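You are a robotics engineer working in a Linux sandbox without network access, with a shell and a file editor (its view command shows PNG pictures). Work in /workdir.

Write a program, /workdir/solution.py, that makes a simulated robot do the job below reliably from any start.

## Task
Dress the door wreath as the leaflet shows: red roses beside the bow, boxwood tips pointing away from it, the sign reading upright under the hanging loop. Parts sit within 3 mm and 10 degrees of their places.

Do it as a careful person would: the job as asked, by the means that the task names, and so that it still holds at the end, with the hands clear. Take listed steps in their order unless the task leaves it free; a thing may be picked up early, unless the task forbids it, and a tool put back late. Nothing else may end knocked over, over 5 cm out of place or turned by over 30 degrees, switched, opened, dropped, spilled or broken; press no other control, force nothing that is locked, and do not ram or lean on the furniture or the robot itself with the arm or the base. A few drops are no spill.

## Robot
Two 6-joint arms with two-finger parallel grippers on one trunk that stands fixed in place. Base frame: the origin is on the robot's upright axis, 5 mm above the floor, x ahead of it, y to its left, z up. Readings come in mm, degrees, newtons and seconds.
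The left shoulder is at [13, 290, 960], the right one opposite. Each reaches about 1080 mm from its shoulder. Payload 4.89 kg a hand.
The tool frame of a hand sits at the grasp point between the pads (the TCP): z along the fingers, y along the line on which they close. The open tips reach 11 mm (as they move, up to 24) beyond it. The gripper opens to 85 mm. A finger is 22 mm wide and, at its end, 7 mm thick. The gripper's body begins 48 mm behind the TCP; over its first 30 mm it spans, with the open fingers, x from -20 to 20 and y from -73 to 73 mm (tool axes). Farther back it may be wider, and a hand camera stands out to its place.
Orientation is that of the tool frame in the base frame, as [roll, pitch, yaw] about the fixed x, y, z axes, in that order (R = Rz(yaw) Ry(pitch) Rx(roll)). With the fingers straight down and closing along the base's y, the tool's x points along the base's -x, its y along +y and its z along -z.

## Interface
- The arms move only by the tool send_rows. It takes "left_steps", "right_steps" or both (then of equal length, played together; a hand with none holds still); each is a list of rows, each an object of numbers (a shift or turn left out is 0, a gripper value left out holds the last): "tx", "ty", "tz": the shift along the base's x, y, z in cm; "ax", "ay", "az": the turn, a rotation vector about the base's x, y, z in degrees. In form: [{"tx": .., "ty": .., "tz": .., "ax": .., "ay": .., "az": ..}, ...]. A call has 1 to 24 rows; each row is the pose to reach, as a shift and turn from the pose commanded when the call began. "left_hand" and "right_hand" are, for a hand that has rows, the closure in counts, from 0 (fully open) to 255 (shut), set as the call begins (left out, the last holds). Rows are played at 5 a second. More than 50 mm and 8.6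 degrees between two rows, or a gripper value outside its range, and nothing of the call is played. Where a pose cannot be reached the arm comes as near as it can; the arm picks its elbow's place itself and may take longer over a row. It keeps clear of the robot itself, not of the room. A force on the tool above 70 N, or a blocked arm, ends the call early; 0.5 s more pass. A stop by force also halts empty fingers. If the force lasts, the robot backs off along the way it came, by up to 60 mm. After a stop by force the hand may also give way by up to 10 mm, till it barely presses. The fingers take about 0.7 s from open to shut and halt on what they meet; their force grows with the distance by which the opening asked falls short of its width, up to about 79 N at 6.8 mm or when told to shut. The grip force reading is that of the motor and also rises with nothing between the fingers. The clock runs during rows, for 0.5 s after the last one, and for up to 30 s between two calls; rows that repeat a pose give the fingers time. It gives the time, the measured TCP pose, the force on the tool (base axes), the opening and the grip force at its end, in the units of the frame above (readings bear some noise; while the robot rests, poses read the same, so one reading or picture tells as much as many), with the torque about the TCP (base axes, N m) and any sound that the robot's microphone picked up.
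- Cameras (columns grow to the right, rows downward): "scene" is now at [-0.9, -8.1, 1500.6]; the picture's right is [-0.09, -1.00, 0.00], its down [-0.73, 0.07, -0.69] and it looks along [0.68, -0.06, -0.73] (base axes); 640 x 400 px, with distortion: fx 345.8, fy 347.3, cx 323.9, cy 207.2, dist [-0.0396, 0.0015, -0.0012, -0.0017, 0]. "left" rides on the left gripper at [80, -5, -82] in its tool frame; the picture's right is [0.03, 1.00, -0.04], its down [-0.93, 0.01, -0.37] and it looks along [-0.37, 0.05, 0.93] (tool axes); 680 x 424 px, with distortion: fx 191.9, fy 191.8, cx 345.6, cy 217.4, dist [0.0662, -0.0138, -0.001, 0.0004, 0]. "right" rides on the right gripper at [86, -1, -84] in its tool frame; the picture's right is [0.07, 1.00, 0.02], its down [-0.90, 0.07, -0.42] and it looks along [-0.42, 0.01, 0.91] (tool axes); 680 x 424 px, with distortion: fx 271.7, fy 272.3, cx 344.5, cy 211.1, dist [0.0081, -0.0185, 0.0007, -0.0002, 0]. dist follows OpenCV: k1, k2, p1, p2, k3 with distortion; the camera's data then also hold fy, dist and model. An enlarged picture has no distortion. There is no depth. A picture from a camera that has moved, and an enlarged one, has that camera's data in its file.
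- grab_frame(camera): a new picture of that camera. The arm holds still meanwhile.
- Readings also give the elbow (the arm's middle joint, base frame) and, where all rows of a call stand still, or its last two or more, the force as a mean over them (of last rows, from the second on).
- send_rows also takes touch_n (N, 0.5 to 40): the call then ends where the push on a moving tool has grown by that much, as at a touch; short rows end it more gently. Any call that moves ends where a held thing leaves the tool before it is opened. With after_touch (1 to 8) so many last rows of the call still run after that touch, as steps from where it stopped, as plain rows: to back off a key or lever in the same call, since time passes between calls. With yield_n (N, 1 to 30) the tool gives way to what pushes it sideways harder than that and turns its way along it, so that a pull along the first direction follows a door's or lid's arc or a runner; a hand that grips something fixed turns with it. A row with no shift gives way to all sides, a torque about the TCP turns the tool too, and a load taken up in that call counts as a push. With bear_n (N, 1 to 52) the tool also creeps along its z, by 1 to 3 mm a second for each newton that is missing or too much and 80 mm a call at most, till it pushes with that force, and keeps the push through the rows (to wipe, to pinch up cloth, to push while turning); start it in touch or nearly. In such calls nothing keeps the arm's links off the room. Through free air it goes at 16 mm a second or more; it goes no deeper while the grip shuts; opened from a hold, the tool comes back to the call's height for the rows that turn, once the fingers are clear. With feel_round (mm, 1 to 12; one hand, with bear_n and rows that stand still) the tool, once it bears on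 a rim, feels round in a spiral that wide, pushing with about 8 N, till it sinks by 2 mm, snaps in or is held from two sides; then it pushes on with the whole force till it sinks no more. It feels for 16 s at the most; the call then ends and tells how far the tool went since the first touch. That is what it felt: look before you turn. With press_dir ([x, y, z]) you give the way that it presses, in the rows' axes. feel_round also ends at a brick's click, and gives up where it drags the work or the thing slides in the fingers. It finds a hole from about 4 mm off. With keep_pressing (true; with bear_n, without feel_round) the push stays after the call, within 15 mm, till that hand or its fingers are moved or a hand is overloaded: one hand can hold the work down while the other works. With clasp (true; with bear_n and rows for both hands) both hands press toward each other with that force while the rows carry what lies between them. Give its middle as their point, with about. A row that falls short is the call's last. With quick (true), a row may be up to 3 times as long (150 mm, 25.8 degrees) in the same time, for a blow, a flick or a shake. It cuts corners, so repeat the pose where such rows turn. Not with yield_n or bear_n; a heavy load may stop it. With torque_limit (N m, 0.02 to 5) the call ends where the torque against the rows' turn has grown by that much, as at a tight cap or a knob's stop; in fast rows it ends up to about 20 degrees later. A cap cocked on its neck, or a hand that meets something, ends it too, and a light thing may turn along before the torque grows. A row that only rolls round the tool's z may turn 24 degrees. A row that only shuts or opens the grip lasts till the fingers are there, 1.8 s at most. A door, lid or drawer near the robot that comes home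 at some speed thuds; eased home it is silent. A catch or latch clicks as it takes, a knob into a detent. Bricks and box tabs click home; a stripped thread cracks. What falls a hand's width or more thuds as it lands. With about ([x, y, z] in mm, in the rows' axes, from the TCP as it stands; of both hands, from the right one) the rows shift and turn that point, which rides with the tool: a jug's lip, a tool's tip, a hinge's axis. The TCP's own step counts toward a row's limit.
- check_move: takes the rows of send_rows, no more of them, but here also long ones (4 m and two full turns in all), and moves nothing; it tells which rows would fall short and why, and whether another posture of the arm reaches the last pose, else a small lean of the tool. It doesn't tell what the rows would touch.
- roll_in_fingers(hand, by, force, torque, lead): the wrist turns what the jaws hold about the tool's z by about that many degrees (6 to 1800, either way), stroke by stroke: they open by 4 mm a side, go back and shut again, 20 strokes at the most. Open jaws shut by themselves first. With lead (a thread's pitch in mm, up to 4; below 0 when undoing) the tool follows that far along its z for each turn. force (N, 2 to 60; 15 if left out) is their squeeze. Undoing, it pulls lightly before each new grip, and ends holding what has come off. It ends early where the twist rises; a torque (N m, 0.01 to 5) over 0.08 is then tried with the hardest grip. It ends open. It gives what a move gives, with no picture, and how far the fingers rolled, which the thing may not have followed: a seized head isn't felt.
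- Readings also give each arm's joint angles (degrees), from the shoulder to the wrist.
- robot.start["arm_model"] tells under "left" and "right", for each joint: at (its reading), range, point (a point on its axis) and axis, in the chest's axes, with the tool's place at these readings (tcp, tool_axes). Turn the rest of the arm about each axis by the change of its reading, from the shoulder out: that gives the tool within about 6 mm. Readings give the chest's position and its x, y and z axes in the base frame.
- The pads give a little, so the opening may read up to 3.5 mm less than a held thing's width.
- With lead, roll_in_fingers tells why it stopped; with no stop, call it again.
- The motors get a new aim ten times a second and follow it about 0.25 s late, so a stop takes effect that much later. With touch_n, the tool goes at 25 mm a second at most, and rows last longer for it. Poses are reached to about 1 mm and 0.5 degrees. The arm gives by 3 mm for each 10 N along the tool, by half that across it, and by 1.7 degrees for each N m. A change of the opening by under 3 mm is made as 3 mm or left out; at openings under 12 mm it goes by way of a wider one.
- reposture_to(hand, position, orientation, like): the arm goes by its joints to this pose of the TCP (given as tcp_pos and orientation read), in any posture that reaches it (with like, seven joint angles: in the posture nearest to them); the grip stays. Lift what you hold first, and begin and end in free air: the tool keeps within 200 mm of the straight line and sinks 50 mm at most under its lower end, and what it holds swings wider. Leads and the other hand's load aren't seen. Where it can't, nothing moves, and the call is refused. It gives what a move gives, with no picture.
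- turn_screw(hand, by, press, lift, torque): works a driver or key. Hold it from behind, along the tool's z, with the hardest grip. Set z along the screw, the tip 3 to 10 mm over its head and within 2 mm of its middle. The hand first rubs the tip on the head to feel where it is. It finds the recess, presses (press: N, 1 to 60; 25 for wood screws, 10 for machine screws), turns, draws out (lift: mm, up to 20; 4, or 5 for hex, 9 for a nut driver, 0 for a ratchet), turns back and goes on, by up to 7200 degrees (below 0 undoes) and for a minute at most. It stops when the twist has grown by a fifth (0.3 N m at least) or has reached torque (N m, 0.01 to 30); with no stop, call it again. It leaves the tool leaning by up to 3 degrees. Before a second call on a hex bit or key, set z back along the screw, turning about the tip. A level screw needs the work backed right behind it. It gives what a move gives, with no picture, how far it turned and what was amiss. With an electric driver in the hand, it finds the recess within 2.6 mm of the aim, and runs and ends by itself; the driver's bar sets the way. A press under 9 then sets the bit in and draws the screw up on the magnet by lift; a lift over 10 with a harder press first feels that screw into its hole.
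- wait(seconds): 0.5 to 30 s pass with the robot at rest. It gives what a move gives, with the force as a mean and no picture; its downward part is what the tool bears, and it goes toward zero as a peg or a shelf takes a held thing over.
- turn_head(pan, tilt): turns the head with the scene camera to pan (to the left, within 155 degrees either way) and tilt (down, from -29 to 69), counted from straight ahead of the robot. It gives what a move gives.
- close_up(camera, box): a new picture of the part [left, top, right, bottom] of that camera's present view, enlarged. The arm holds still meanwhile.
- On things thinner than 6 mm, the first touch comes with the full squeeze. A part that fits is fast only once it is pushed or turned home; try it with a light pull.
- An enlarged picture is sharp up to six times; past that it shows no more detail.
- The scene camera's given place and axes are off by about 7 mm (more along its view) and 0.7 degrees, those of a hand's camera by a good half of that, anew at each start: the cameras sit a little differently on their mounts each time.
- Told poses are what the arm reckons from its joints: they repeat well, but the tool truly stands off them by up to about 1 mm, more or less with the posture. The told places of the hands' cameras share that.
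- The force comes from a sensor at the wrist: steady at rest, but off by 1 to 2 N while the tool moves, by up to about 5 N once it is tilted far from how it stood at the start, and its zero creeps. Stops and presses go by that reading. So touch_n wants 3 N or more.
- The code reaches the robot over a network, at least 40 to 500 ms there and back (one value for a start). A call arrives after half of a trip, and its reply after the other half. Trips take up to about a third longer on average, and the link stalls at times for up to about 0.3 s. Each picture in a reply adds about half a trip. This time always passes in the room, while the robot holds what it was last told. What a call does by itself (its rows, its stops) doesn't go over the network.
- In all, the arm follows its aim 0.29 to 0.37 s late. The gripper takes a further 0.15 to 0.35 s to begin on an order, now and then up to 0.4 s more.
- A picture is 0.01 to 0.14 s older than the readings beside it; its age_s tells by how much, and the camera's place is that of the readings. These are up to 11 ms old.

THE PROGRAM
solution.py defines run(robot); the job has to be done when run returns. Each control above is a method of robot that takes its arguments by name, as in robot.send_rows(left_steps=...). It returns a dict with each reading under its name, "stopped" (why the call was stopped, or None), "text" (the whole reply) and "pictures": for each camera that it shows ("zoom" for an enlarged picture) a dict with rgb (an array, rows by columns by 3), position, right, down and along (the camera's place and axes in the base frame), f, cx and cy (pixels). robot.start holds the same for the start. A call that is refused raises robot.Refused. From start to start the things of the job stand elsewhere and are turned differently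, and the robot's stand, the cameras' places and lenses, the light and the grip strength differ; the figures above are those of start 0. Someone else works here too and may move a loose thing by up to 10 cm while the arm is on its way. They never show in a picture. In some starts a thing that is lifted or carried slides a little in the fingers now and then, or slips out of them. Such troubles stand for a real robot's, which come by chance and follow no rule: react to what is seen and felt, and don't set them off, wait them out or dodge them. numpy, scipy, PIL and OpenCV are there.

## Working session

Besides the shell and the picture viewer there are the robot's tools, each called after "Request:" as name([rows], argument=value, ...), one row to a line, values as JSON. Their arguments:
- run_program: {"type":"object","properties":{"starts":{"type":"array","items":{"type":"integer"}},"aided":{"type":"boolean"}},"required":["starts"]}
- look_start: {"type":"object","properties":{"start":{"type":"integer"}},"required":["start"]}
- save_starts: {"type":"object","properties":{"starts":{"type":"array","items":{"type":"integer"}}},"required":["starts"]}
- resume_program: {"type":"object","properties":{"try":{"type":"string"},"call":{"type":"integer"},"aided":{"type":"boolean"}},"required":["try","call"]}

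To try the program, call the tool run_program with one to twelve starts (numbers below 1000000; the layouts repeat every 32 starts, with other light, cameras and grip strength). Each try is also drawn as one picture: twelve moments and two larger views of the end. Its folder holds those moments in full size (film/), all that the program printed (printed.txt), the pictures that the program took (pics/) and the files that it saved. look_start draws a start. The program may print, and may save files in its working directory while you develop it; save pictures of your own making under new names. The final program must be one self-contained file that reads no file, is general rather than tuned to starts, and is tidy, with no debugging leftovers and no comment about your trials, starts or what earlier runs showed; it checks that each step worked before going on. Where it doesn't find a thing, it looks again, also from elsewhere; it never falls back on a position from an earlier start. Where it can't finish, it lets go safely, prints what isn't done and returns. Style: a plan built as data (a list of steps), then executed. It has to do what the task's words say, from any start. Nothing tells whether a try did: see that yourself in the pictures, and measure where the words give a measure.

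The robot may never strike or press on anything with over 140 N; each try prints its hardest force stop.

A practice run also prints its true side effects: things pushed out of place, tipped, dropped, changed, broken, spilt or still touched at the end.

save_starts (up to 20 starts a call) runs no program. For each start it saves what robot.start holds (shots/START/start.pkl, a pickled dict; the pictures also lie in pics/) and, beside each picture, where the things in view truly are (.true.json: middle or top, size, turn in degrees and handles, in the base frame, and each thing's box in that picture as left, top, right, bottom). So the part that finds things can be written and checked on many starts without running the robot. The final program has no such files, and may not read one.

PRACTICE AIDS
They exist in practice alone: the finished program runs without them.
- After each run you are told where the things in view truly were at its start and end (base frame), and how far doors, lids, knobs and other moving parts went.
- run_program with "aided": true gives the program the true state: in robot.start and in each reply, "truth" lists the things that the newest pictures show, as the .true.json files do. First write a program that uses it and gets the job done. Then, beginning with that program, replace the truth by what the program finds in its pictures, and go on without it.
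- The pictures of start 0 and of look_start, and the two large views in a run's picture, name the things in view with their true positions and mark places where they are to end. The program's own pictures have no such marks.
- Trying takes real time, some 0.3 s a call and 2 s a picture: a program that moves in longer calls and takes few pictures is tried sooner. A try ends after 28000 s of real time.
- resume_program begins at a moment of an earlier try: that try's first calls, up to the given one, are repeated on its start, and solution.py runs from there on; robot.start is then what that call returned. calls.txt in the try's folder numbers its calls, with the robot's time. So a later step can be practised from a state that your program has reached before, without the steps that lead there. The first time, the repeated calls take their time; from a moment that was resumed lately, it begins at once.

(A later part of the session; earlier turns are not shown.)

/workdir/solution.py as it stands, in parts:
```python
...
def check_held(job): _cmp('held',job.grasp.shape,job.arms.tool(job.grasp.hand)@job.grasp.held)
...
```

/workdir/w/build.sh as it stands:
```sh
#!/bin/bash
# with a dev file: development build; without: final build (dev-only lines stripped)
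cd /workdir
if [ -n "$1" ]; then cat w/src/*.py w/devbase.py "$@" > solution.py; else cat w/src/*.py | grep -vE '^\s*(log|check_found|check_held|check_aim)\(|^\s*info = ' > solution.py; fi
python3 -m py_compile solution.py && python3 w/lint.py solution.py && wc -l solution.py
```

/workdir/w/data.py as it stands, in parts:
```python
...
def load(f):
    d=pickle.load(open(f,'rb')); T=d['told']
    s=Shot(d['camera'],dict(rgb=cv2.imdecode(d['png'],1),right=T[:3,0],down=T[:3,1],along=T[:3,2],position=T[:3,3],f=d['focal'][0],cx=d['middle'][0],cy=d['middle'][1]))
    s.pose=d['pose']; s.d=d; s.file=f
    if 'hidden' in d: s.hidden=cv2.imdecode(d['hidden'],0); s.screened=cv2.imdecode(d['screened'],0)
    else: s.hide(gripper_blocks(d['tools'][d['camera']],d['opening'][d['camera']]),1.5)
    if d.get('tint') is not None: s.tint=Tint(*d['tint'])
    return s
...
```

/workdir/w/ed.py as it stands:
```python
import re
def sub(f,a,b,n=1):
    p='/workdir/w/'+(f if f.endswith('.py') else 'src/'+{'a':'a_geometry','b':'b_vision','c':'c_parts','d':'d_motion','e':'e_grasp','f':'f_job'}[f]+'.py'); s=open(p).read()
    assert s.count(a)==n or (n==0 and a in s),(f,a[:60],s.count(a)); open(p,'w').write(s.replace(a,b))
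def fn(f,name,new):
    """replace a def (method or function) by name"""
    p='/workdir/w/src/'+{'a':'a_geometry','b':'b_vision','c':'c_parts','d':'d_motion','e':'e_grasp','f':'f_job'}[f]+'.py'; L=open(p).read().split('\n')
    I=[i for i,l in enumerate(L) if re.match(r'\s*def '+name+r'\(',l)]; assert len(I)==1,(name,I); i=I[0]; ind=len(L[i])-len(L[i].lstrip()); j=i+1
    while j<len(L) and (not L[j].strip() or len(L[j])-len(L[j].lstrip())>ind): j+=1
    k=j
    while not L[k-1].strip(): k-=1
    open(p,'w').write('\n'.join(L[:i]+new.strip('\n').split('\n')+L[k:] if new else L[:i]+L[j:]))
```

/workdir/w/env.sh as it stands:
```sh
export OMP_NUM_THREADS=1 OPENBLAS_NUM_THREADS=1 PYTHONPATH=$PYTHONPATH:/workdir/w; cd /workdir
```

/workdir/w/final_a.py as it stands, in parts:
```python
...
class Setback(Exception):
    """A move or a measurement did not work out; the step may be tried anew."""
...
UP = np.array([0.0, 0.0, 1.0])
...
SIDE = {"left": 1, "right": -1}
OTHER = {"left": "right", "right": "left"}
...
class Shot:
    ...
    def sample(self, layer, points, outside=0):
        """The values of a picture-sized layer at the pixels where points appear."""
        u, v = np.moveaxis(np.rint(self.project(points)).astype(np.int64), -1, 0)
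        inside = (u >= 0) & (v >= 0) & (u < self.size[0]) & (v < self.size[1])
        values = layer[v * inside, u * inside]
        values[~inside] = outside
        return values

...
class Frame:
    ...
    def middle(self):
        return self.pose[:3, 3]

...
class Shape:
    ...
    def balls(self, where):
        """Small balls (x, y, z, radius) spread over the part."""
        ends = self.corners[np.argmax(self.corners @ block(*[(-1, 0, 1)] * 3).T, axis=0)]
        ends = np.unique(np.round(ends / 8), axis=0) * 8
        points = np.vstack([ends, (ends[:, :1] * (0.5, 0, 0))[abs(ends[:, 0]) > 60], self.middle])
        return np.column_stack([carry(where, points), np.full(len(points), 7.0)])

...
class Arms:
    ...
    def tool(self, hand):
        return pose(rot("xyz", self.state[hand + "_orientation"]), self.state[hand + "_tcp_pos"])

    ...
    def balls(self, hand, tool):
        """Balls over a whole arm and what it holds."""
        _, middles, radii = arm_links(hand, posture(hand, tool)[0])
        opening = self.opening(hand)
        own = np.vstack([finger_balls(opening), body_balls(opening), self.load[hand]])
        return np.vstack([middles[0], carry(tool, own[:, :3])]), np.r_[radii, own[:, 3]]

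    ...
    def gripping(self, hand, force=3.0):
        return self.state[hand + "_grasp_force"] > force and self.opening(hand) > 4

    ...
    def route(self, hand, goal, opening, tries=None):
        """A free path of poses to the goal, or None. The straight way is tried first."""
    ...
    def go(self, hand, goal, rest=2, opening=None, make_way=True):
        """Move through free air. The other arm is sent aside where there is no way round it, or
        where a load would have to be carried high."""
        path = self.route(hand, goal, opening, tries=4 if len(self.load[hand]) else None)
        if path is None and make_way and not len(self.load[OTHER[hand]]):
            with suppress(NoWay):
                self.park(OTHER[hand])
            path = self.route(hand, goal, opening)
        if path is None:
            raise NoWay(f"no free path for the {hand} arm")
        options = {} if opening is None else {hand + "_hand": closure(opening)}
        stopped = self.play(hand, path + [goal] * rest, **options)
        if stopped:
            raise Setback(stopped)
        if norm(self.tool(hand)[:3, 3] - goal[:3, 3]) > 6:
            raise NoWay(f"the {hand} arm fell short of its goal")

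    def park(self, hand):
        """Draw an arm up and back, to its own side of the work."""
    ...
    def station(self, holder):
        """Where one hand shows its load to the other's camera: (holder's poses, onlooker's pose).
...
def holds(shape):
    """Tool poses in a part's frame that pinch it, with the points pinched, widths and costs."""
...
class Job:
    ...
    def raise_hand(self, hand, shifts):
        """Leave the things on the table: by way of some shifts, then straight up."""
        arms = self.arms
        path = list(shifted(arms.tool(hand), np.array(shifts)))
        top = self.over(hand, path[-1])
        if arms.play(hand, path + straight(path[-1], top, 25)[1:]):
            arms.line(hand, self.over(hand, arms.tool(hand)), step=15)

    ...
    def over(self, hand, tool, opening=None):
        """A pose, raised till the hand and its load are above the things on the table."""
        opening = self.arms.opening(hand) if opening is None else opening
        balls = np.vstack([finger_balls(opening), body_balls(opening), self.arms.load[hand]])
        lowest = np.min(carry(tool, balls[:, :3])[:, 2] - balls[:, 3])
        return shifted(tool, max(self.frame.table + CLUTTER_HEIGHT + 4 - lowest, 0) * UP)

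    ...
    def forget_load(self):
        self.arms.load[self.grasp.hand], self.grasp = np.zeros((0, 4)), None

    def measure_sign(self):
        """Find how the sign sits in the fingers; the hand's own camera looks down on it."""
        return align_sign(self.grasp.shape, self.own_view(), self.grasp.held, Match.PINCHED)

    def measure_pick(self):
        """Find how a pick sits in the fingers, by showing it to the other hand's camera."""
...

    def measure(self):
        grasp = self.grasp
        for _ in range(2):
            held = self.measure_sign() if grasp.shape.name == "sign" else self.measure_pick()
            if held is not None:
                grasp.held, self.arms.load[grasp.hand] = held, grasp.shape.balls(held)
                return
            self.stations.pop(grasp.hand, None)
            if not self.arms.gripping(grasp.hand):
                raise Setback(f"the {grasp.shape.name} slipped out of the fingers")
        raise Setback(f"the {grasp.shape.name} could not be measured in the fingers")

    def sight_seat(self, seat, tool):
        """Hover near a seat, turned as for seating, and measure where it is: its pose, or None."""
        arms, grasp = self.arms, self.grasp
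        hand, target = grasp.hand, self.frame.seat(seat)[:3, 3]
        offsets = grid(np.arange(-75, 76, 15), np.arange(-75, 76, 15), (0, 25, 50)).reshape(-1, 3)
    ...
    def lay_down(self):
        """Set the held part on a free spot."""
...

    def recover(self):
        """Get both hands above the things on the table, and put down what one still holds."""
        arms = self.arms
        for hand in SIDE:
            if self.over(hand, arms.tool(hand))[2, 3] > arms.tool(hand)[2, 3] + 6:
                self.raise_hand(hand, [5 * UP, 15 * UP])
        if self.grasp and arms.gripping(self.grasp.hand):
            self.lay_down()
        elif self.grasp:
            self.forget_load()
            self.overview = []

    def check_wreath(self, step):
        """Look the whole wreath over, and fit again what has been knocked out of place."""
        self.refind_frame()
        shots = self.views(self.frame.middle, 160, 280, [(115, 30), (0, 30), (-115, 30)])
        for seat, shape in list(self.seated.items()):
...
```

View /workdir/w/a.png

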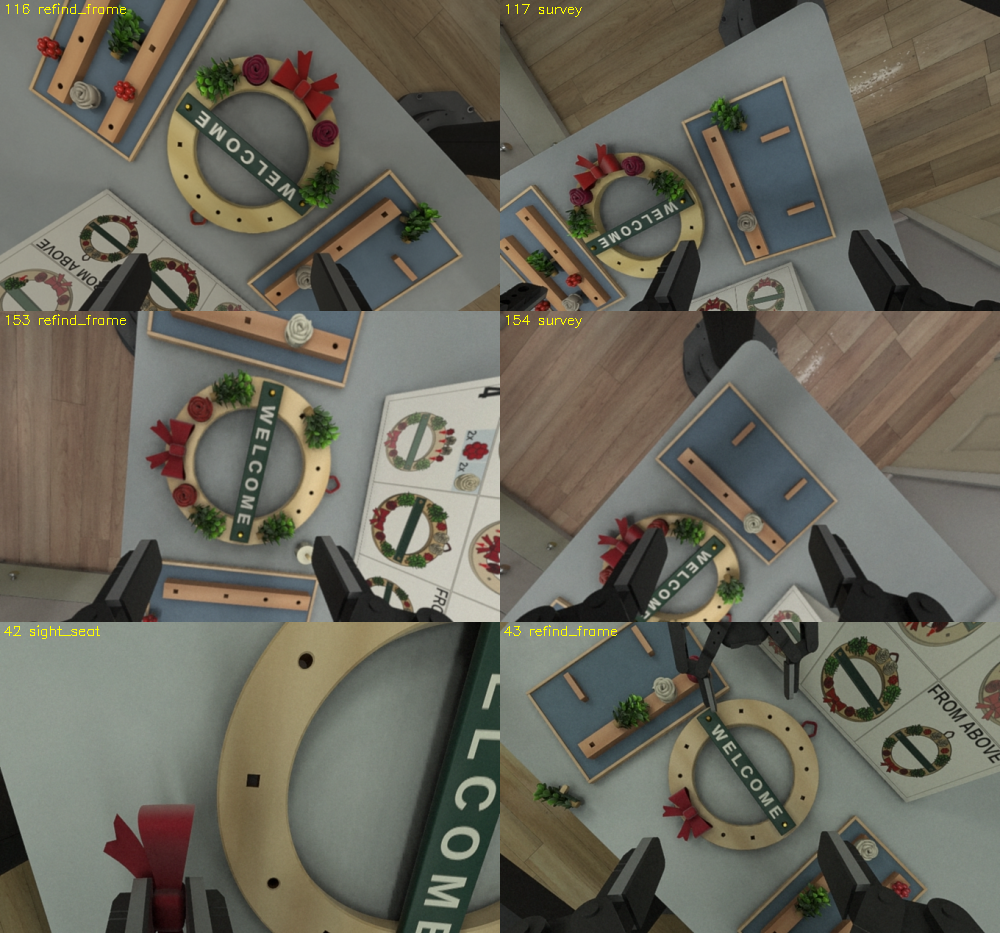

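```bash
. /workdir/w/env.sh; python3 - <<'E'
from ed import *
sub('d','''        """Move through free air. The other arm is sent aside where there is no way round it, or
        where a load would have to be carried high."""''','''        """Move through free air. Where there is no way, or a load would have to be carried high,
        first the other arm and then this one is drawn back, if it is empty."""''')
sub('d','''        if path is None and make_way and not len(self.load[OTHER[hand]]):
            with suppress(NoWay):
                self.park(OTHER[hand])
            path = self.route(hand, goal, opening)
''','''        for arm in (OTHER[hand], hand):
            if path is None and make_way and not len(self.load[arm]):
                with suppress(NoWay):
                    self.park(arm)
                path = self.route(hand, goal, opening)
''')
fn('f','measure','''
    def measure(self):
        """Find how the held part sits in the fingers, if need be at another station."""
        grasp = self.grasp
        for _ in range(3):
            with suppress(NoWay):
                held = self.measure_sign() if grasp.shape.name == "sign" else self.measure_pick()
                if held is not None:
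                    grasp.held, self.arms.load[grasp.hand] = held, grasp.shape.balls(held)
                    check_held(self)
                    return
            self.stations.pop(grasp.hand, None)
            if not self.arms.gripping(grasp.hand):
                raise Setback(f"the {grasp.shape.name} slipped out of the fingers")
        raise Setback(f"the {grasp.shape.name} could not be measured in the fingers")
''')
fn('f','recover','''
    def recover(self):
        """Get both hands above the things on the table, and put down what one still holds. A part
        that has slipped out will be looked for under the hand first."""
        arms = self.arms
        for hand in SIDE:
            if self.over(hand, arms.tool(hand))[2, 3] > arms.tool(hand)[2, 3] + 6:
                self.raise_hand(hand, [5 * UP, 15 * UP])
        if self.grasp and arms.gripping(self.grasp.hand):
            self.lay_down()
        elif self.grasp:
            self.hint = arms.tool(self.grasp.hand) @ self.grasp.held
            self.hint[2, 3] = self.frame.middle[2]
            self.forget_load()
            self.overview = []
''')
E
w/build.sh; sed -n '/^def run/,$p' solution.py; grep -n "print(\|open(\|#" solution.py | cut -c1-140; cp solution.py w/final_a.py; python3 -c "
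import random; random.seed(6); L=random.sample(range(32),24); print([l+32*random.randrange(40,30000) for l in L]); print(L)"
```

```text
unused []
long lines []
2279 solution.py
def run(robot):
    job = Job(robot)
    for number, step in enumerate(PLAN):
        for _ in range(2):
            try:
                getattr(job, step["do"])(step)
                break
            except Exception as trouble:  # whatever it is, the hands have to end up safe
                reason = trouble
        else:
            job.give_up()
            print(f"Stopped: {reason}. Not done: "
                  + "; ".join(later["says"] for later in PLAN[number:]) + ".")
            return
    print("The wreath is dressed.")
22:# ------------------------------------------------------------------------------------ the plan
24:# Proportions of the kit; all of them are multiplied by the scale measured on the frame.
33:MOUTH_DEPTH = 1.2  # a stem that goes this deep has found its hole
34:GUIDED_DEPTH = 6.0  # and from here on it slides home by itself
35:CLUTTER_HEIGHT = 55.0  # the hands travel above this, clear of what lies on the table
36:DESK_HEIGHT = 760.0  # a usual desk, only to aim the first look; the true height is measured
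91:# ------------------------------------------------------------------------------------ geometry
203:# ------------------------------------------------------------------------------------ the arms
295:# ------------------------------------------------------------------------------------ pictures
440:# ------------------------------------------------------------------------------------ the frame
630:# ------------------------------------------------------------------------------------ the parts
786:    # Which of a pose's turns (about x, y, z) and shifts (along x, y, z) may change.
1097:# ------------------------------------------------------------------------------------ motion
1444:# ------------------------------------------------------------------------------------ grasps
1759:# ------------------------------------------------------------------------------------ the job
1804:    # ---- finding the work
1943:    # ---- handling a part
2192:    # ---- dressing the wreath
2272:            except Exception as trouble:  # whatever it is, the hands have to end up safe
2276:            print(f"Stopped: {reason}. Not done: "
2279:    print("The wreath is dressed.")
[734757, 845519, 765592, 279688, 696353, 843648, 640964, 720277, 93682, 886590, 446603, 353162, 98938, 381020, 840438, 431142, 845165, 263918, 468119, 734897, 99604, 793563, 208003, 736076]
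[5, 15, 24, 8, 1, 0, 4, 21, 18, 30, 11, 10, 26, 28, 22, 6, 13, 14, 23, 17, 20, 27, 3, 12]
```

Request:
run_program(starts=[734757,845519,765592,279688,696353,843648,640964,720277,93682,886590,446603,353162])

```text
start 734757: the program ran to its end; ended at 1306 s after 704 calls; force stops 0; side effects: none; picture: runs/020_start734757/film.png
truly, at the start (base frame, mm): plywood wreath frame middle [780.0, -125.0, 766.0], turned -44.0 degrees; boxwood pick middle [820.0, -419.0, 780.0], turned 54.0 degrees; boxwood pick middle [507.0, -90.0, 775.0], turned -68.0 degrees; boxwood pick middle [849.0, -311.0, 775.0], turned 79.0 degrees; boxwood pick middle [569.0, -4.0, 777.0], turned -20.0 degrees; red felt rose middle [993.0, -401.0, 775.0], turned -47.0 degrees; red felt rose middle [730.0, 124.0, 778.0], turned -14.0 degrees; cream felt rose middle [995.0, -274.0, 775.0], turned -12.0 degrees; cream felt rose middle [669.0, 47.0, 777.0], turned -3.0 degrees; berry pick middle [876.0, -245.0, 770.0], turned 161.0 degrees; berry pick middle [1100.0, -367.0, 770.0], turned -11.0 degrees; velvet bow pick middle [909.0, -523.0, 771.0], turned 55.0 degrees; welcome sign middle [556.0, 94.0, 774.0], turned 38.0 degrees; left pick board middle [592.0, 48.0, 762.0], turned -48.0 degrees; door wreath leaflet middle [960.0, 70.0, 875.0], turned -54.0 degrees
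truly, at the end (base frame, mm): plywood wreath frame middle [778.0, -118.0, 766.0], turned -44.0 degrees; boxwood pick middle [658.0, -97.0, 775.0], turned 76.0 degrees; boxwood pick middle [879.0, -149.0, 775.0], turned 80.0 degrees; boxwood pick middle [805.0, -238.0, 775.0], turned 22.0 degrees; boxwood pick middle [742.0, -19.0, 775.0], turned 12.0 degrees; red felt rose middle [655.0, -152.0, 772.0], turned -38.0 degrees; red felt rose middle [750.0, -242.0, 772.0], turned -49.0 degrees; cream felt rose middle [828.0, -35.0, 772.0], turned 37.0 degrees; cream felt rose middle [859.0, -64.0, 772.0], turned 55.0 degrees; berry pick middle [876.0, -98.0, 774.0], turned 134.0 degrees; berry pick middle [794.0, -20.0, 774.0], turned -17.0 degrees; velvet bow pick middle [679.0, -224.0, 774.0], turned -41.0 degrees; welcome sign middle [772.0, -124.0, 773.0], turned -44.0 degrees
The wreath is dressed.

start 845519: the program ran to its end; ended at 1518 s after 664 calls; force stops 0; side effects: none; picture: runs/020_start845519/film.png
truly, at the start (base frame, mm): plywood wreath frame middle [771.0, 16.0, 747.0], turned -41.0 degrees; boxwood pick middle [782.0, -262.0, 753.0], turned 149.0 degrees; boxwood pick middle [490.0, 13.0, 752.0], turned 2.0 degrees; boxwood pick middle [898.0, -148.0, 761.0], turned 52.0 degrees; boxwood pick middle [581.0, 135.0, 761.0], turned 49.0 degrees; red felt rose middle [1037.0, -191.0, 756.0], turned 3.0 degrees; red felt rose middle [714.0, 234.0, 759.0], turned -176.0 degrees; cream felt rose middle [953.0, -32.0, 754.0], turned -28.0 degrees; cream felt rose middle [627.0, 187.0, 758.0], turned -163.0 degrees; berry pick middle [886.0, -338.0, 745.0], turned -128.0 degrees; berry pick middle [1081.0, -134.0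, 758.0], turned 73.0 degrees; velvet bow pick middle [974.0, -319.0, 751.0], turned 87.0 degrees; welcome sign middle [522.0, 202.0, 755.0], turned 36.0 degrees; left pick board middle [552.0, 178.0, 743.0], turned -41.0 degrees; right pick board middle [946.0, -168.0, 743.0], turned -38.0 degrees
truly, at the end (base frame, mm): plywood wreath frame middle [772.0, 17.0, 747.0], turned -41.0 degrees; boxwood pick middle [871.0, -8.0, 756.0], turned 83.0 degrees; boxwood pick middle [732.0, 112.0, 756.0], turned 16.0 degrees; boxwood pick middle [803.0, -97.0, 756.0], turned 21.0 degrees; boxwood pick middle [654.0, 32.0, 756.0], turned 77.0 degrees; red felt rose middle [751.0, -105.0, 753.0], turned 5.0 degrees; red felt rose middle [654.0, -21.0, 753.0], turned 111.0 degrees; cream felt rose middle [817.0, 101.0, 753.0], turned -58.0 degrees; cream felt rose middle [848.0, 75.0, 753.0], turned 153.0 degrees; berry pick middle [866.0, 42.0, 755.0], turned 148.0 degrees; berry pick middle [782.0, 114.0, 755.0], turned 77.0 degrees; velvet bow pick middle [680.0, -90.0, 755.0], turned -39.0 degrees; welcome sign middle [766.0, 11.0, 754.0], turned -41.0 degrees
The wreath is dressed.

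start 765592: the program ran to its end; ended at 1190 s after 617 calls; force stops 0; side effects: none; picture: runs/020_start765592/film.png
truly, at the start (base frame, mm): plywood wreath frame middle [700.0, 39.0, 748.0], turned -56.0 degrees; boxwood pick middle [683.0, -180.0, 754.0], turned 53.0 degrees; boxwood pick middle [398.0, 44.0, 757.0], turned -125.0 degrees; boxwood pick middle [793.0, -115.0, 760.0], turned -34.0 degrees; boxwood pick middle [509.0, 139.0, 762.0], turned 55.0 degrees; red felt rose middle [993.0, -181.0, 750.0], turned 72.0 degrees; red felt rose middle [546.0, 288.0, 759.0], turned -130.0 degrees; cream felt rose middle [872.0, -30.0, 758.0], turned 35.0 degrees; cream felt rose middle [551.0, 197.0, 760.0], turned 153.0 degrees; berry pick middle [792.0, -279.0, 759.0], turned -49.0 degrees; berry pick middle [982.0, -258.0, 752.0], turned 125.0 degrees; velvet bow pick middle [898.0, -358.0, 752.0], turned 25.0 degrees; welcome sign middle [436.0, 208.0, 756.0], turned -126.0 degrees; door wreath leaflet middle [869.0, 244.0, 861.0], turned -38.0 degrees; right pick board middle [869.0, -161.0, 744.0], turned -42.0 degrees; left pick board middle [475.0, 181.0, 744.0], turned -35.0 degrees
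truly, at the end (base frame, mm): plywood wreath frame middle [700.0, 38.0, 748.0], turned -56.0 degrees; boxwood pick middle [793.0, -13.0, 757.0], turned 71.0 degrees; boxwood pick middle [586.0, 84.0, 757.0], turned 63.0 degrees; boxwood pick middle [686.0, 143.0, 757.0], turned 1.0 degrees; boxwood pick middle [701.0, -84.0, 757.0], turned 9.0 degrees; red felt rose middle [572.0, 31.0, 754.0], turned 120.0 degrees; red felt rose middle [646.0, -78.0, 754.0], turned -25.0 degrees; cream felt rose middle [792.0, 74.0, 754.0], turned 164.0 degrees; cream felt rose middle [767.0, 110.0, 754.0], turned 152.0 degrees; berry pick middle [736.0, 132.0, 756.0], turned -45.0 degrees; berry pick middle [800.0, 38.0, 756.0], turned 96.0 degrees; velvet bow pick middle [580.0, -44.0, 757.0], turned -55.0 degrees; welcome sign middle [692.0, 34.0, 755.0], turned -56.0 degrees
The wreath is dressed.

start 279688: the program ran to its end; ended at 1121 s after 610 calls; force stops 0; side effects: none; picture: runs/020_start279688/film.png
truly, at the start (base frame, mm): plywood wreath frame middle [694.0, -186.0, 749.0], turned -33.0 degrees; boxwood pick middle [719.0, -416.0, 762.0], turned 30.0 degrees; boxwood pick middle [437.0, -151.0, 751.0], turned -153.0 degrees; boxwood pick middle [792.0, -374.0, 762.0], turned 30.0 degrees; boxwood pick middle [554.0, -41.0, 762.0], turned 36.0 degrees; red felt rose middle [860.0, -532.0, 750.0], turned -109.0 degrees; red felt rose middle [671.0, 66.0, 760.0], turned 173.0 degrees; cream felt rose middle [902.0, -312.0, 759.0], turned 21.0 degrees; cream felt rose middle [609.0, -1.0, 759.0], turned 178.0 degrees; berry pick middle [808.0, -433.0, 759.0], turned 81.0 degrees; berry pick middle [915.0, -494.0, 752.0],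 turned 51.0 degrees; velvet bow pick middle [978.0, -433.0, 762.0], turned -56.0 degrees; welcome sign middle [507.0, 55.0, 756.0], turned -155.0 degrees; left pick board middle [536.0, 7.0, 744.0], turned -54.0 degrees; right pick board middle [828.0, -410.0, 744.0], turned -60.0 degrees; door wreath leaflet middle [943.0, -35.0, 858.0], turned -48.0 degrees
truly, at the end (base frame, mm): plywood wreath frame middle [693.0, -186.0, 749.0], turned -33.0 degrees; boxwood pick middle [793.0, -196.0, 757.0], turned 89.0 degrees; boxwood pick middle [577.0, -188.0, 757.0], turned 86.0 degrees; boxwood pick middle [739.0, -292.0, 757.0], turned 28.0 degrees; boxwood pick middle [642.0, -99.0, 757.0], turned 22.0 degrees; red felt rose middle [584.0, -239.0, 754.0], turned -119.0 degrees; red felt rose middle [689.0, -307.0, 754.0], turned 149.0 degrees; cream felt rose middle [726.0, -98.0, 754.0], turned 35.0 degrees; cream felt rose middle [759.0, -120.0, 754.0], turned -167.0 degrees; berry pick middle [690.0, -90.0, 756.0], turned 135.0 degrees; berry pick middle [781.0, -149.0, 756.0], turned 153.0 degrees; velvet bow pick middle [619.0, -301.0, 756.0], turned -33.0 degrees; welcome sign middle [688.0, -193.0, 755.0], turned -33.0 degrees
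The wreath is dressed.

start 696353: the program ran to its end; ended at 1412 s after 676 calls; force stops 0; side effects: none; picture: runs/020_start696353/film.png
truly, at the start (base frame, mm): plywood wreath frame middle [711.0, -103.0, 755.0], turned -39.0 degrees; boxwood pick middle [801.0, -305.0, 765.0], turned 112.0 degrees; boxwood pick middle [405.0, -20.0, 761.0], turned -68.0 degrees; boxwood pick middle [905.0, -230.0, 765.0], turned 99.0 degrees; boxwood pick middle [537.0, 75.0, 768.0], turned 47.0 degrees; red felt rose middle [1049.0, -301.0, 757.0], turned 4.0 degrees; red felt rose middle [624.0, 167.0, 766.0], turned -131.0 degrees; cream felt rose middle [993.0, -140.0, 764.0], turned 4.0 degrees; cream felt rose middle [584.0, 124.0, 766.0], turned 16.0 degrees; berry pick middle [923.0, -161.0, 767.0], turned 6.0 degrees; berry pick middle [974.0, -289.0, 765.0], turned 107.0 degrees; velvet bow pick middle [924.0, -380.0, 769.0], turned 50.0 degrees; welcome sign middle [481.0, 154.0, 763.0], turned 74.0 degrees; left pick board middle [511.0, 118.0, 751.0], turned -43.0 degrees; door wreath leaflet middle [894.0, 190.0, 867.0], turned -31.0 degrees
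truly, at the end (base frame, mm): plywood wreath frame middle [712.0, -95.0, 755.0], turned -40.0 degrees; boxwood pick middle [597.0, -83.0, 764.0], turned 77.0 degrees; boxwood pick middle [810.0, -118.0, 764.0], turned 83.0 degrees; boxwood pick middle [672.0, -3.0, 764.0], turned 17.0 degrees; boxwood pick middle [745.0, -206.0, 764.0], turned 23.0 degrees; red felt rose middle [598.0, -135.0, 761.0], turned -35.0 degrees; red felt rose middle [695.0, -215.0, 761.0], turned -134.0 degrees; cream felt rose middle [754.0, -12.0, 761.0], turned 23.0 degrees; cream felt rose middle [785.0, -38.0, 761.0], turned 121.0 degrees; berry pick middle [721.0, 0.0, 763.0], turned -49.0 degrees; berry pick middle [804.0, -69.0, 763.0], turned -88.0 degrees; velvet bow pick middle [625.0, -201.0, 763.0], turned -38.0 degrees; welcome sign middle [706.0, -102.0, 762.0], turned -40.0 degrees
The wreath is dressed.

start 843648: the program ran to its end; ended at 1756 s after 876 calls; force stops 0; side effects: none; picture: runs/020_start843648/film.png
truly, at the start (base frame, mm): plywood wreath frame middle [774.0, -118.0, 750.0], turned -48.0 degrees; boxwood pick middle [805.0, -365.0, 758.0], turned -128.0 degrees; boxwood pick middle [591.0, -3.0, 763.0], turned 42.0 degrees; boxwood pick middle [916.0, -301.0, 763.0], turned 134.0 degrees; boxwood pick middle [653.0, 52.0, 763.0], turned 42.0 degrees; red felt rose middle [1098.0, -342.0, 752.0], turned -72.0 degrees; red felt rose middle [716.0, 185.0, 761.0], turned 42.0 degrees; cream felt rose middle [1003.0, -195.0, 761.0], turned 71.0 degrees; cream felt rose middle [704.0, 97.0, 761.0], turned -81.0 degrees; berry pick middle [840.0, -440.0, 753.0], turned 132.0 degrees; berry pick middle [1015.0, -377.0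, 763.0], turned 63.0 degrees; velvet bow pick middle [940.0, -399.0, 763.0], turned 44.0 degrees; welcome sign middle [591.0, 138.0, 757.0], turned 36.0 degrees; left pick board middle [631.0, 98.0, 746.0], turned -48.0 degrees
truly, at the end (base frame, mm): plywood wreath frame middle [817.0, -93.0, 750.0], turned -48.0 degrees; boxwood pick middle [705.0, -64.0, 758.0], turned 67.0 degrees; boxwood pick middle [833.0, -208.0, 758.0], turned 19.0 degrees; boxwood pick middle [910.0, -130.0, 758.0], turned 75.0 degrees; boxwood pick middle [791.0, 4.0, 758.0], turned 8.0 degrees; red felt rose middle [698.0, -116.0, 756.0], turned -102.0 degrees; red felt rose middle [781.0, -209.0, 756.0], turned -117.0 degrees; cream felt rose middle [898.0, -48.0, 756.0], turned 129.0 degrees; cream felt rose middle [871.0, -18.0, 756.0], turned -116.0 degrees; berry pick middle [840.0, -1.0, 757.0], turned 94.0 degrees; berry pick middle [911.0, -82.0, 757.0], turned 135.0 degrees; velvet bow pick middle [714.0, -185.0, 758.0], turned -48.0 degrees; welcome sign middle [810.0, -99.0, 756.0], turned -48.0 degrees
The wreath is dressed.

start 640964: the program ran to its end; ended at 1286 s after 610 calls; force stops 0; side effects: none; picture: runs/020_start640964/film.png
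truly, at the start (base frame, mm): plywood wreath frame middle [700.0, -185.0, 751.0], turned -64.0 degrees; boxwood pick middle [743.0, -462.0, 760.0], turned 164.0 degrees; boxwood pick middle [461.0, -69.0, 760.0], turned 6.0 degrees; boxwood pick middle [804.0, -363.0, 764.0], turned 32.0 degrees; boxwood pick middle [549.0, -48.0, 764.0], turned 39.0 degrees; red felt rose middle [864.0, -472.0, 757.0], turned -170.0 degrees; red felt rose middle [683.0, 46.0, 763.0], turned -168.0 degrees; cream felt rose middle [884.0, -272.0, 760.0], turned -1.0 degrees; cream felt rose middle [604.0, -4.0, 762.0], turned 160.0 degrees; berry pick middle [677.0, -406.0, 761.0], turned -44.0 degrees; berry pick middle [948.0, -519.0, 754.0], turned -106.0 degrees; velvet bow pick middle [825.0, -549.0, 755.0], turned -60.0 degrees; welcome sign middle [492.0, 50.0, 758.0], turned -160.0 degrees; left pick board middle [528.0, 1.0, 746.0], turned -51.0 degrees; door wreath leaflet middle [911.0, 14.0, 863.0], turned -44.0 degrees; right pick board middle [843.0, -399.0, 746.0], turned -58.0 degrees
truly, at the end (base frame, mm): plywood wreath frame middle [700.0, -184.0, 751.0], turned -64.0 degrees; boxwood pick middle [701.0, -79.0, 759.0], turned -7.0 degrees; boxwood pick middle [785.0, -247.0, 759.0], turned 61.0 degrees; boxwood pick middle [595.0, -124.0, 759.0], turned 55.0 degrees; boxwood pick middle [685.0, -305.0, 759.0], turned -1.0 degrees; red felt rose middle [574.0, -174.0, 757.0], turned -62.0 degrees; red felt rose middle [632.0, -291.0, 757.0], turned 96.0 degrees; cream felt rose middle [795.0, -161.0, 757.0], turned -50.0 degrees; cream felt rose middle [776.0, -123.0, 757.0], turned 111.0 degrees; berry pick middle [749.0, -97.0, 758.0], turned -67.0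 degrees; berry pick middle [799.0, -199.0, 758.0], turned -26.0 degrees; velvet bow pick middle [572.0, -249.0, 759.0], turned -61.0 degrees; welcome sign middle [693.0, -189.0, 757.0], turned -63.0 degrees
The wreath is dressed.

start 720277: the program ran to its end; ended at 1478 s after 680 calls; force stops 0; side effects: none; picture: runs/020_start720277/film.png
truly, at the start (base frame, mm): plywood wreath frame middle [712.0, -16.0, 760.0], turned -41.0 degrees; boxwood pick middle [868.0, -193.0, 769.0], turned -135.0 degrees; boxwood pick middle [456.0, 81.0, 770.0], turned -98.0 degrees; boxwood pick middle [831.0, -382.0, 764.0], turned 95.0 degrees; boxwood pick middle [564.0, 127.0, 774.0], turned 43.0 degrees; red felt rose middle [944.0, -195.0, 771.0], turned -166.0 degrees; red felt rose middle [685.0, 201.0, 767.0], turned 159.0 degrees; cream felt rose middle [946.0, -117.0, 769.0], turned -124.0 degrees; cream felt rose middle [616.0, 175.0, 771.0], turned -61.0 degrees; berry pick middle [881.0, -120.0, 773.0], turned 134.0 degrees; berry pick middle [988.0, -183.0, 771.0], turned -81.0 degrees; velvet bow pick middle [1045.0, -284.0, 764.0], turned 63.0 degrees; welcome sign middle [496.0, 213.0, 767.0], turned -153.0 degrees; left pick board middle [540.0, 175.0, 756.0], turned -48.0 degrees; door wreath leaflet middle [878.0, 232.0, 868.0], turned -43.0 degrees; right pick board middle [887.0, -196.0, 756.0], turned -38.0 degrees
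truly, at the end (base frame, mm): plywood wreath frame middle [657.0, -44.0, 760.0], turned -40.0 degrees; boxwood pick middle [760.0, -67.0, 768.0], turned 83.0 degrees; boxwood pick middle [615.0, 53.0, 768.0], turned 15.0 degrees; boxwood pick middle [691.0, -160.0, 768.0], turned 23.0 degrees; boxwood pick middle [536.0, -31.0, 768.0], turned 77.0 degrees; red felt rose middle [537.0, -85.0, 766.0], turned -131.0 degrees; red felt rose middle [637.0, -170.0, 766.0], turned 124.0 degrees; cream felt rose middle [734.0, 16.0, 766.0], turned -79.0 degrees; cream felt rose middle [701.0, 44.0, 766.0], turned -113.0 degrees; berry pick middle [753.0, -17.0, 767.0], turned -145.0 degrees; berry pick middle [666.0, 56.0, 767.0], turned -89.0 degrees; velvet bow pick middle [565.0, -155.0, 768.0], turned -39.0 degrees; welcome sign middle [651.0, -50.0, 766.0], turned -40.0 degrees
The wreath is dressed.

start 93682: the program ran to its end; ended at 1121 s after 591 calls; force stops 0; side effects: none; picture: runs/020_start93682/film.png
truly, at the start (base frame, mm): plywood wreath frame middle [477.0, -451.0, 748.0], turned -84.0 degrees; boxwood pick middle [341.0, -737.0, 759.0], turned -80.0 degrees; boxwood pick middle [311.0, -215.0, 759.0], turned 178.0 degrees; boxwood pick middle [453.0, -669.0, 763.0], turned 14.0 degrees; boxwood pick middle [412.0, -252.0, 763.0], turned 4.0 degrees; red felt rose middle [527.0, -752.0, 760.0], turned -42.0 degrees; red felt rose middle [549.0, -242.0, 760.0], turned -117.0 degrees; cream felt rose middle [586.0, -637.0, 760.0], turned 42.0 degrees; cream felt rose middle [478.0, -204.0, 758.0], turned 30.0 degrees; berry pick middle [524.0, -652.0, 761.0], turned -76.0 degrees; berry pick middle [552.0, -864.0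, 752.0], turned 68.0 degrees; velvet bow pick middle [399.0, -842.0, 751.0], turned 2.0 degrees; welcome sign middle [422.0, -156.0, 756.0], turned -9.0 degrees; right pick board middle [480.0, -717.0, 744.0], turned -76.0 degrees; left pick board middle [423.0, -198.0, 744.0], turned -86.0 degrees; door wreath leaflet middle [731.0, -374.0, 856.0], turned -86.0 degrees
truly, at the end (base frame, mm): plywood wreath frame middle [478.0, -451.0, 748.0], turned -84.0 degrees; boxwood pick middle [420.0, -562.0, 757.0], turned -20.0 degrees; boxwood pick middle [516.0, -350.0, 757.0], turned -26.0 degrees; boxwood pick middle [537.0, -542.0, 757.0], turned 40.0 degrees; boxwood pick middle [398.0, -355.0, 757.0], turned 34.0 degrees; red felt rose middle [374.0, -530.0, 755.0], turned -47.0 degrees; red felt rose middle [359.0, -396.0, 755.0], turned -83.0 degrees; cream felt rose middle [578.0, -463.0, 755.0], turned 110.0 degrees; cream felt rose middle [574.0, -419.0, 755.0], turned -53.0 degrees; berry pick middle [556.0, -384.0, 756.0], turned -128.0 degrees; berry pick middle [568.0, -501.0, 756.0], turned 172.0 degrees; velvet bow pick middle [331.0, -467.0, 757.0], turned -84.0 degrees; welcome sign middle [469.0, -452.0, 755.0], turned -84.0 degrees; right pick board middle [480.0, -717.0, 744.0], turned -77.0 degrees
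The wreath is dressed.

start 886590: the program ran to its end; ended at 1334 s after 658 calls; force stops 0; side effects: none; picture: runs/020_start886590/film.png
truly, at the start (base frame, mm): plywood wreath frame middle [727.0, 6.0, 758.0], turned -37.0 degrees; boxwood pick middle [779.0, -177.0, 767.0], turned 128.0 degrees; boxwood pick middle [474.0, 7.0, 767.0], turned -146.0 degrees; boxwood pick middle [816.0, -299.0, 767.0], turned -160.0 degrees; boxwood pick middle [558.0, 123.0, 772.0], turned 49.0 degrees; red felt rose middle [1036.0, -255.0, 760.0], turned -28.0 degrees; red felt rose middle [650.0, 261.0, 770.0], turned -95.0 degrees; cream felt rose middle [960.0, -62.0, 769.0], turned -40.0 degrees; cream felt rose middle [606.0, 178.0, 769.0], turned 51.0 degrees; berry pick middle [897.0, -163.0, 769.0], turned 167.0 degrees; berry pick middle [1050.0, -216.0, 762.0], turned 59.0 degrees; velvet bow pick middle [971.0, -321.0, 762.0], turned -132.0 degrees; welcome sign middle [491.0, 194.0, 766.0], turned -124.0 degrees; left pick board middle [528.0, 169.0, 754.0], turned -41.0 degrees; door wreath leaflet middle [921.0, 226.0, 866.0], turned -46.0 degrees
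truly, at the end (base frame, mm): plywood wreath frame middle [728.0, 7.0, 758.0], turned -37.0 degrees; boxwood pick middle [605.0, 13.0, 767.0], turned 82.0 degrees; boxwood pick middle [681.0, 102.0, 767.0], turned 20.0 degrees; boxwood pick middle [833.0, -12.0, 767.0], turned 89.0 degrees; boxwood pick middle [769.0, -110.0, 767.0], turned 25.0 degrees; red felt rose middle [716.0, -121.0, 764.0], turned 104.0 degrees; red felt rose middle [609.0, -42.0, 764.0], turned -130.0 degrees; cream felt rose middle [769.0, 97.0, 764.0], turned -139.0 degrees; cream felt rose middle [803.0, 72.0, 764.0], turned 49.0 degrees; berry pick middle [732.0, 108.0, 766.0], turned -145.0 degrees; berry pick middle [824.0, 39.0, 766.0], turned -127.0 degrees; velvet bow pick middle [641.0, -111.0, 766.0], turned -35.0 degrees; welcome sign middle [722.0, 0.0, 765.0], turned -37.0 degrees
The wreath is dressed.

start 446603: the program ran to its end; ended at 1246 s after 656 calls; force stops 0; side effects: none; picture: runs/020_start446603/film.png
truly, at the start (base frame, mm): plywood wreath frame middle [688.0, -47.0, 750.0], turned -43.0 degrees; boxwood pick middle [753.0, -312.0, 759.0], turned 162.0 degrees; boxwood pick middle [461.0, 10.0, 763.0], turned 58.0 degrees; boxwood pick middle [820.0, -228.0, 763.0], turned 37.0 degrees; boxwood pick middle [505.0, 81.0, 763.0], turned 58.0 degrees; red felt rose middle [987.0, -271.0, 759.0], turned -174.0 degrees; red felt rose middle [522.0, 226.0, 761.0], turned -137.0 degrees; cream felt rose middle [922.0, -151.0, 761.0], turned 128.0 degrees; cream felt rose middle [542.0, 139.0, 761.0], turned 130.0 degrees; berry pick middle [939.0, -191.0, 760.0], turned -166.0 degrees; berry pick middle [864.0, -426.0,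 753.0], turned 67.0 degrees; velvet bow pick middle [834.0, -348.0, 763.0], turned 37.0 degrees; welcome sign middle [425.0, 153.0, 757.0], turned -125.0 degrees; left pick board middle [471.0, 119.0, 746.0], turned -32.0 degrees; door wreath leaflet middle [881.0, 155.0, 864.0], turned -46.0 degrees
truly, at the end (base frame, mm): plywood wreath frame middle [687.0, -46.0, 750.0], turned -44.0 degrees; boxwood pick middle [653.0, 49.0, 758.0], turned 16.0 degrees; boxwood pick middle [572.0, -26.0, 758.0], turned 75.0 degrees; boxwood pick middle [784.0, -75.0, 758.0], turned 81.0 degrees; boxwood pick middle [713.0, -160.0, 758.0], turned 21.0 degrees; red felt rose middle [570.0, -78.0, 756.0], turned -178.0 degrees; red felt rose middle [661.0, -165.0, 756.0], turned 65.0 degrees; cream felt rose middle [765.0, 6.0, 756.0], turned 99.0 degrees; cream felt rose middle [735.0, 35.0, 756.0], turned 145.0 degrees; berry pick middle [781.0, -26.0, 757.0], turned -59.0 degrees; berry pick middle [701.0, 48.0, 757.0], turned 89.0 degrees; velvet bow pick middle [592.0, -147.0, 758.0], turned -41.0 degrees; welcome sign middle [681.0, -52.0, 756.0], turned -44.0 degrees
The wreath is dressed.

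start 353162: the program ran to its end; ended at 1072 s after 594 calls; force stops 0; side effects: none; picture: runs/020_start353162/film.png
truly, at the start (base frame, mm): plywood wreath frame middle [691.0, 1.0, 747.0], turned -31.0 degrees; boxwood pick middle [836.0, -241.0, 756.0], turned 46.0 degrees; boxwood pick middle [421.0, 47.0, 750.0], turned -36.0 degrees; boxwood pick middle [842.0, -144.0, 760.0], turned 63.0 degrees; boxwood pick middle [535.0, 175.0, 760.0], turned 60.0 degrees; red felt rose middle [1015.0, -207.0, 749.0], turned -66.0 degrees; red felt rose middle [609.0, 309.0, 758.0], turned 98.0 degrees; cream felt rose middle [865.0, -16.0, 758.0], turned -105.0 degrees; cream felt rose middle [569.0, 232.0, 757.0], turned -62.0 degrees; berry pick middle [923.0, -89.0, 757.0], turned -84.0 degrees; berry pick middle [975.0, -79.0, 759.0], turned 103.0 degrees; velvet bow pick middle [917.0, -268.0, 757.0], turned -54.0 degrees; welcome sign middle [470.0, 231.0, 754.0], turned 36.0 degrees; door wreath leaflet middle [891.0, 252.0, 856.0], turned -47.0 degrees; left pick board middle [501.0, 211.0, 743.0], turned -30.0 degrees; right pick board middle [891.0, -154.0, 743.0], turned -27.0 degrees
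truly, at the end (base frame, mm): plywood wreath frame middle [692.0, 1.0, 747.0], turned -31.0 degrees; boxwood pick middle [739.0, -102.0, 755.0], turned 31.0 degrees; boxwood pick middle [640.0, 84.0, 755.0], turned 23.0 degrees; boxwood pick middle [789.0, -7.0, 755.0], turned 90.0 degrees; boxwood pick middle [579.0, -4.0, 755.0], turned 85.0 degrees; red felt rose middle [691.0, -116.0, 752.0], turned -72.0 degrees; red felt rose middle [587.0, -53.0, 752.0], turned 70.0 degrees; cream felt rose middle [722.0, 87.0, 752.0], turned -79.0 degrees; cream felt rose middle [755.0, 66.0, 752.0], turned -131.0 degrees; berry pick middle [686.0, 94.0, 754.0], turned -49.0 degrees; berry pick middle [776.0, 39.0, 754.0], turned -33.0 degrees; velvet bow pick middle [622.0, -113.0, 754.0], turned -31.0 degrees; welcome sign middle [688.0, -6.0, 753.0], turned -31.0 degrees
The wreath is dressed.
```

```bash
. /workdir/w/env.sh; ls runs/020_start720277; ls runs/020_start720277/pics | wc -l; ls runs/020_start720277/pics | sed -n '1,8p'; sed -n '60,66p' runs/020_start720277/calls.txt | cut -c1-260; cat runs/020_start720277/pics/$(ls runs/020_start720277/pics | grep json | sed -n 20p) | head -c 600
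```

```text
calls.txt
film
film.png
pics
printed.txt
solution.py
476
000_left.json
000_left.png
000_right.json
000_right.png
000_scene.json
000_scene.png
002_zoom.json
002_zoom.png
60 131.4 s send_rows
61 131.7 s close_up
62 136.4 s send_rows
63 136.8 s close_up
64 145.0 s send_rows
65 145.3 s close_up
66 147.4 s send_rows
{"position": [548.4, 27.0, 932.2], "right": [0.9112, 0.2166, 0.3505], "down": [0.0354, -0.8886, 0.4573], "along": [0.4105, -0.4043, -0.8173], "f": 249.8, "cx": 340.1, "cy": 252.7, "age_s": 0.04}
```

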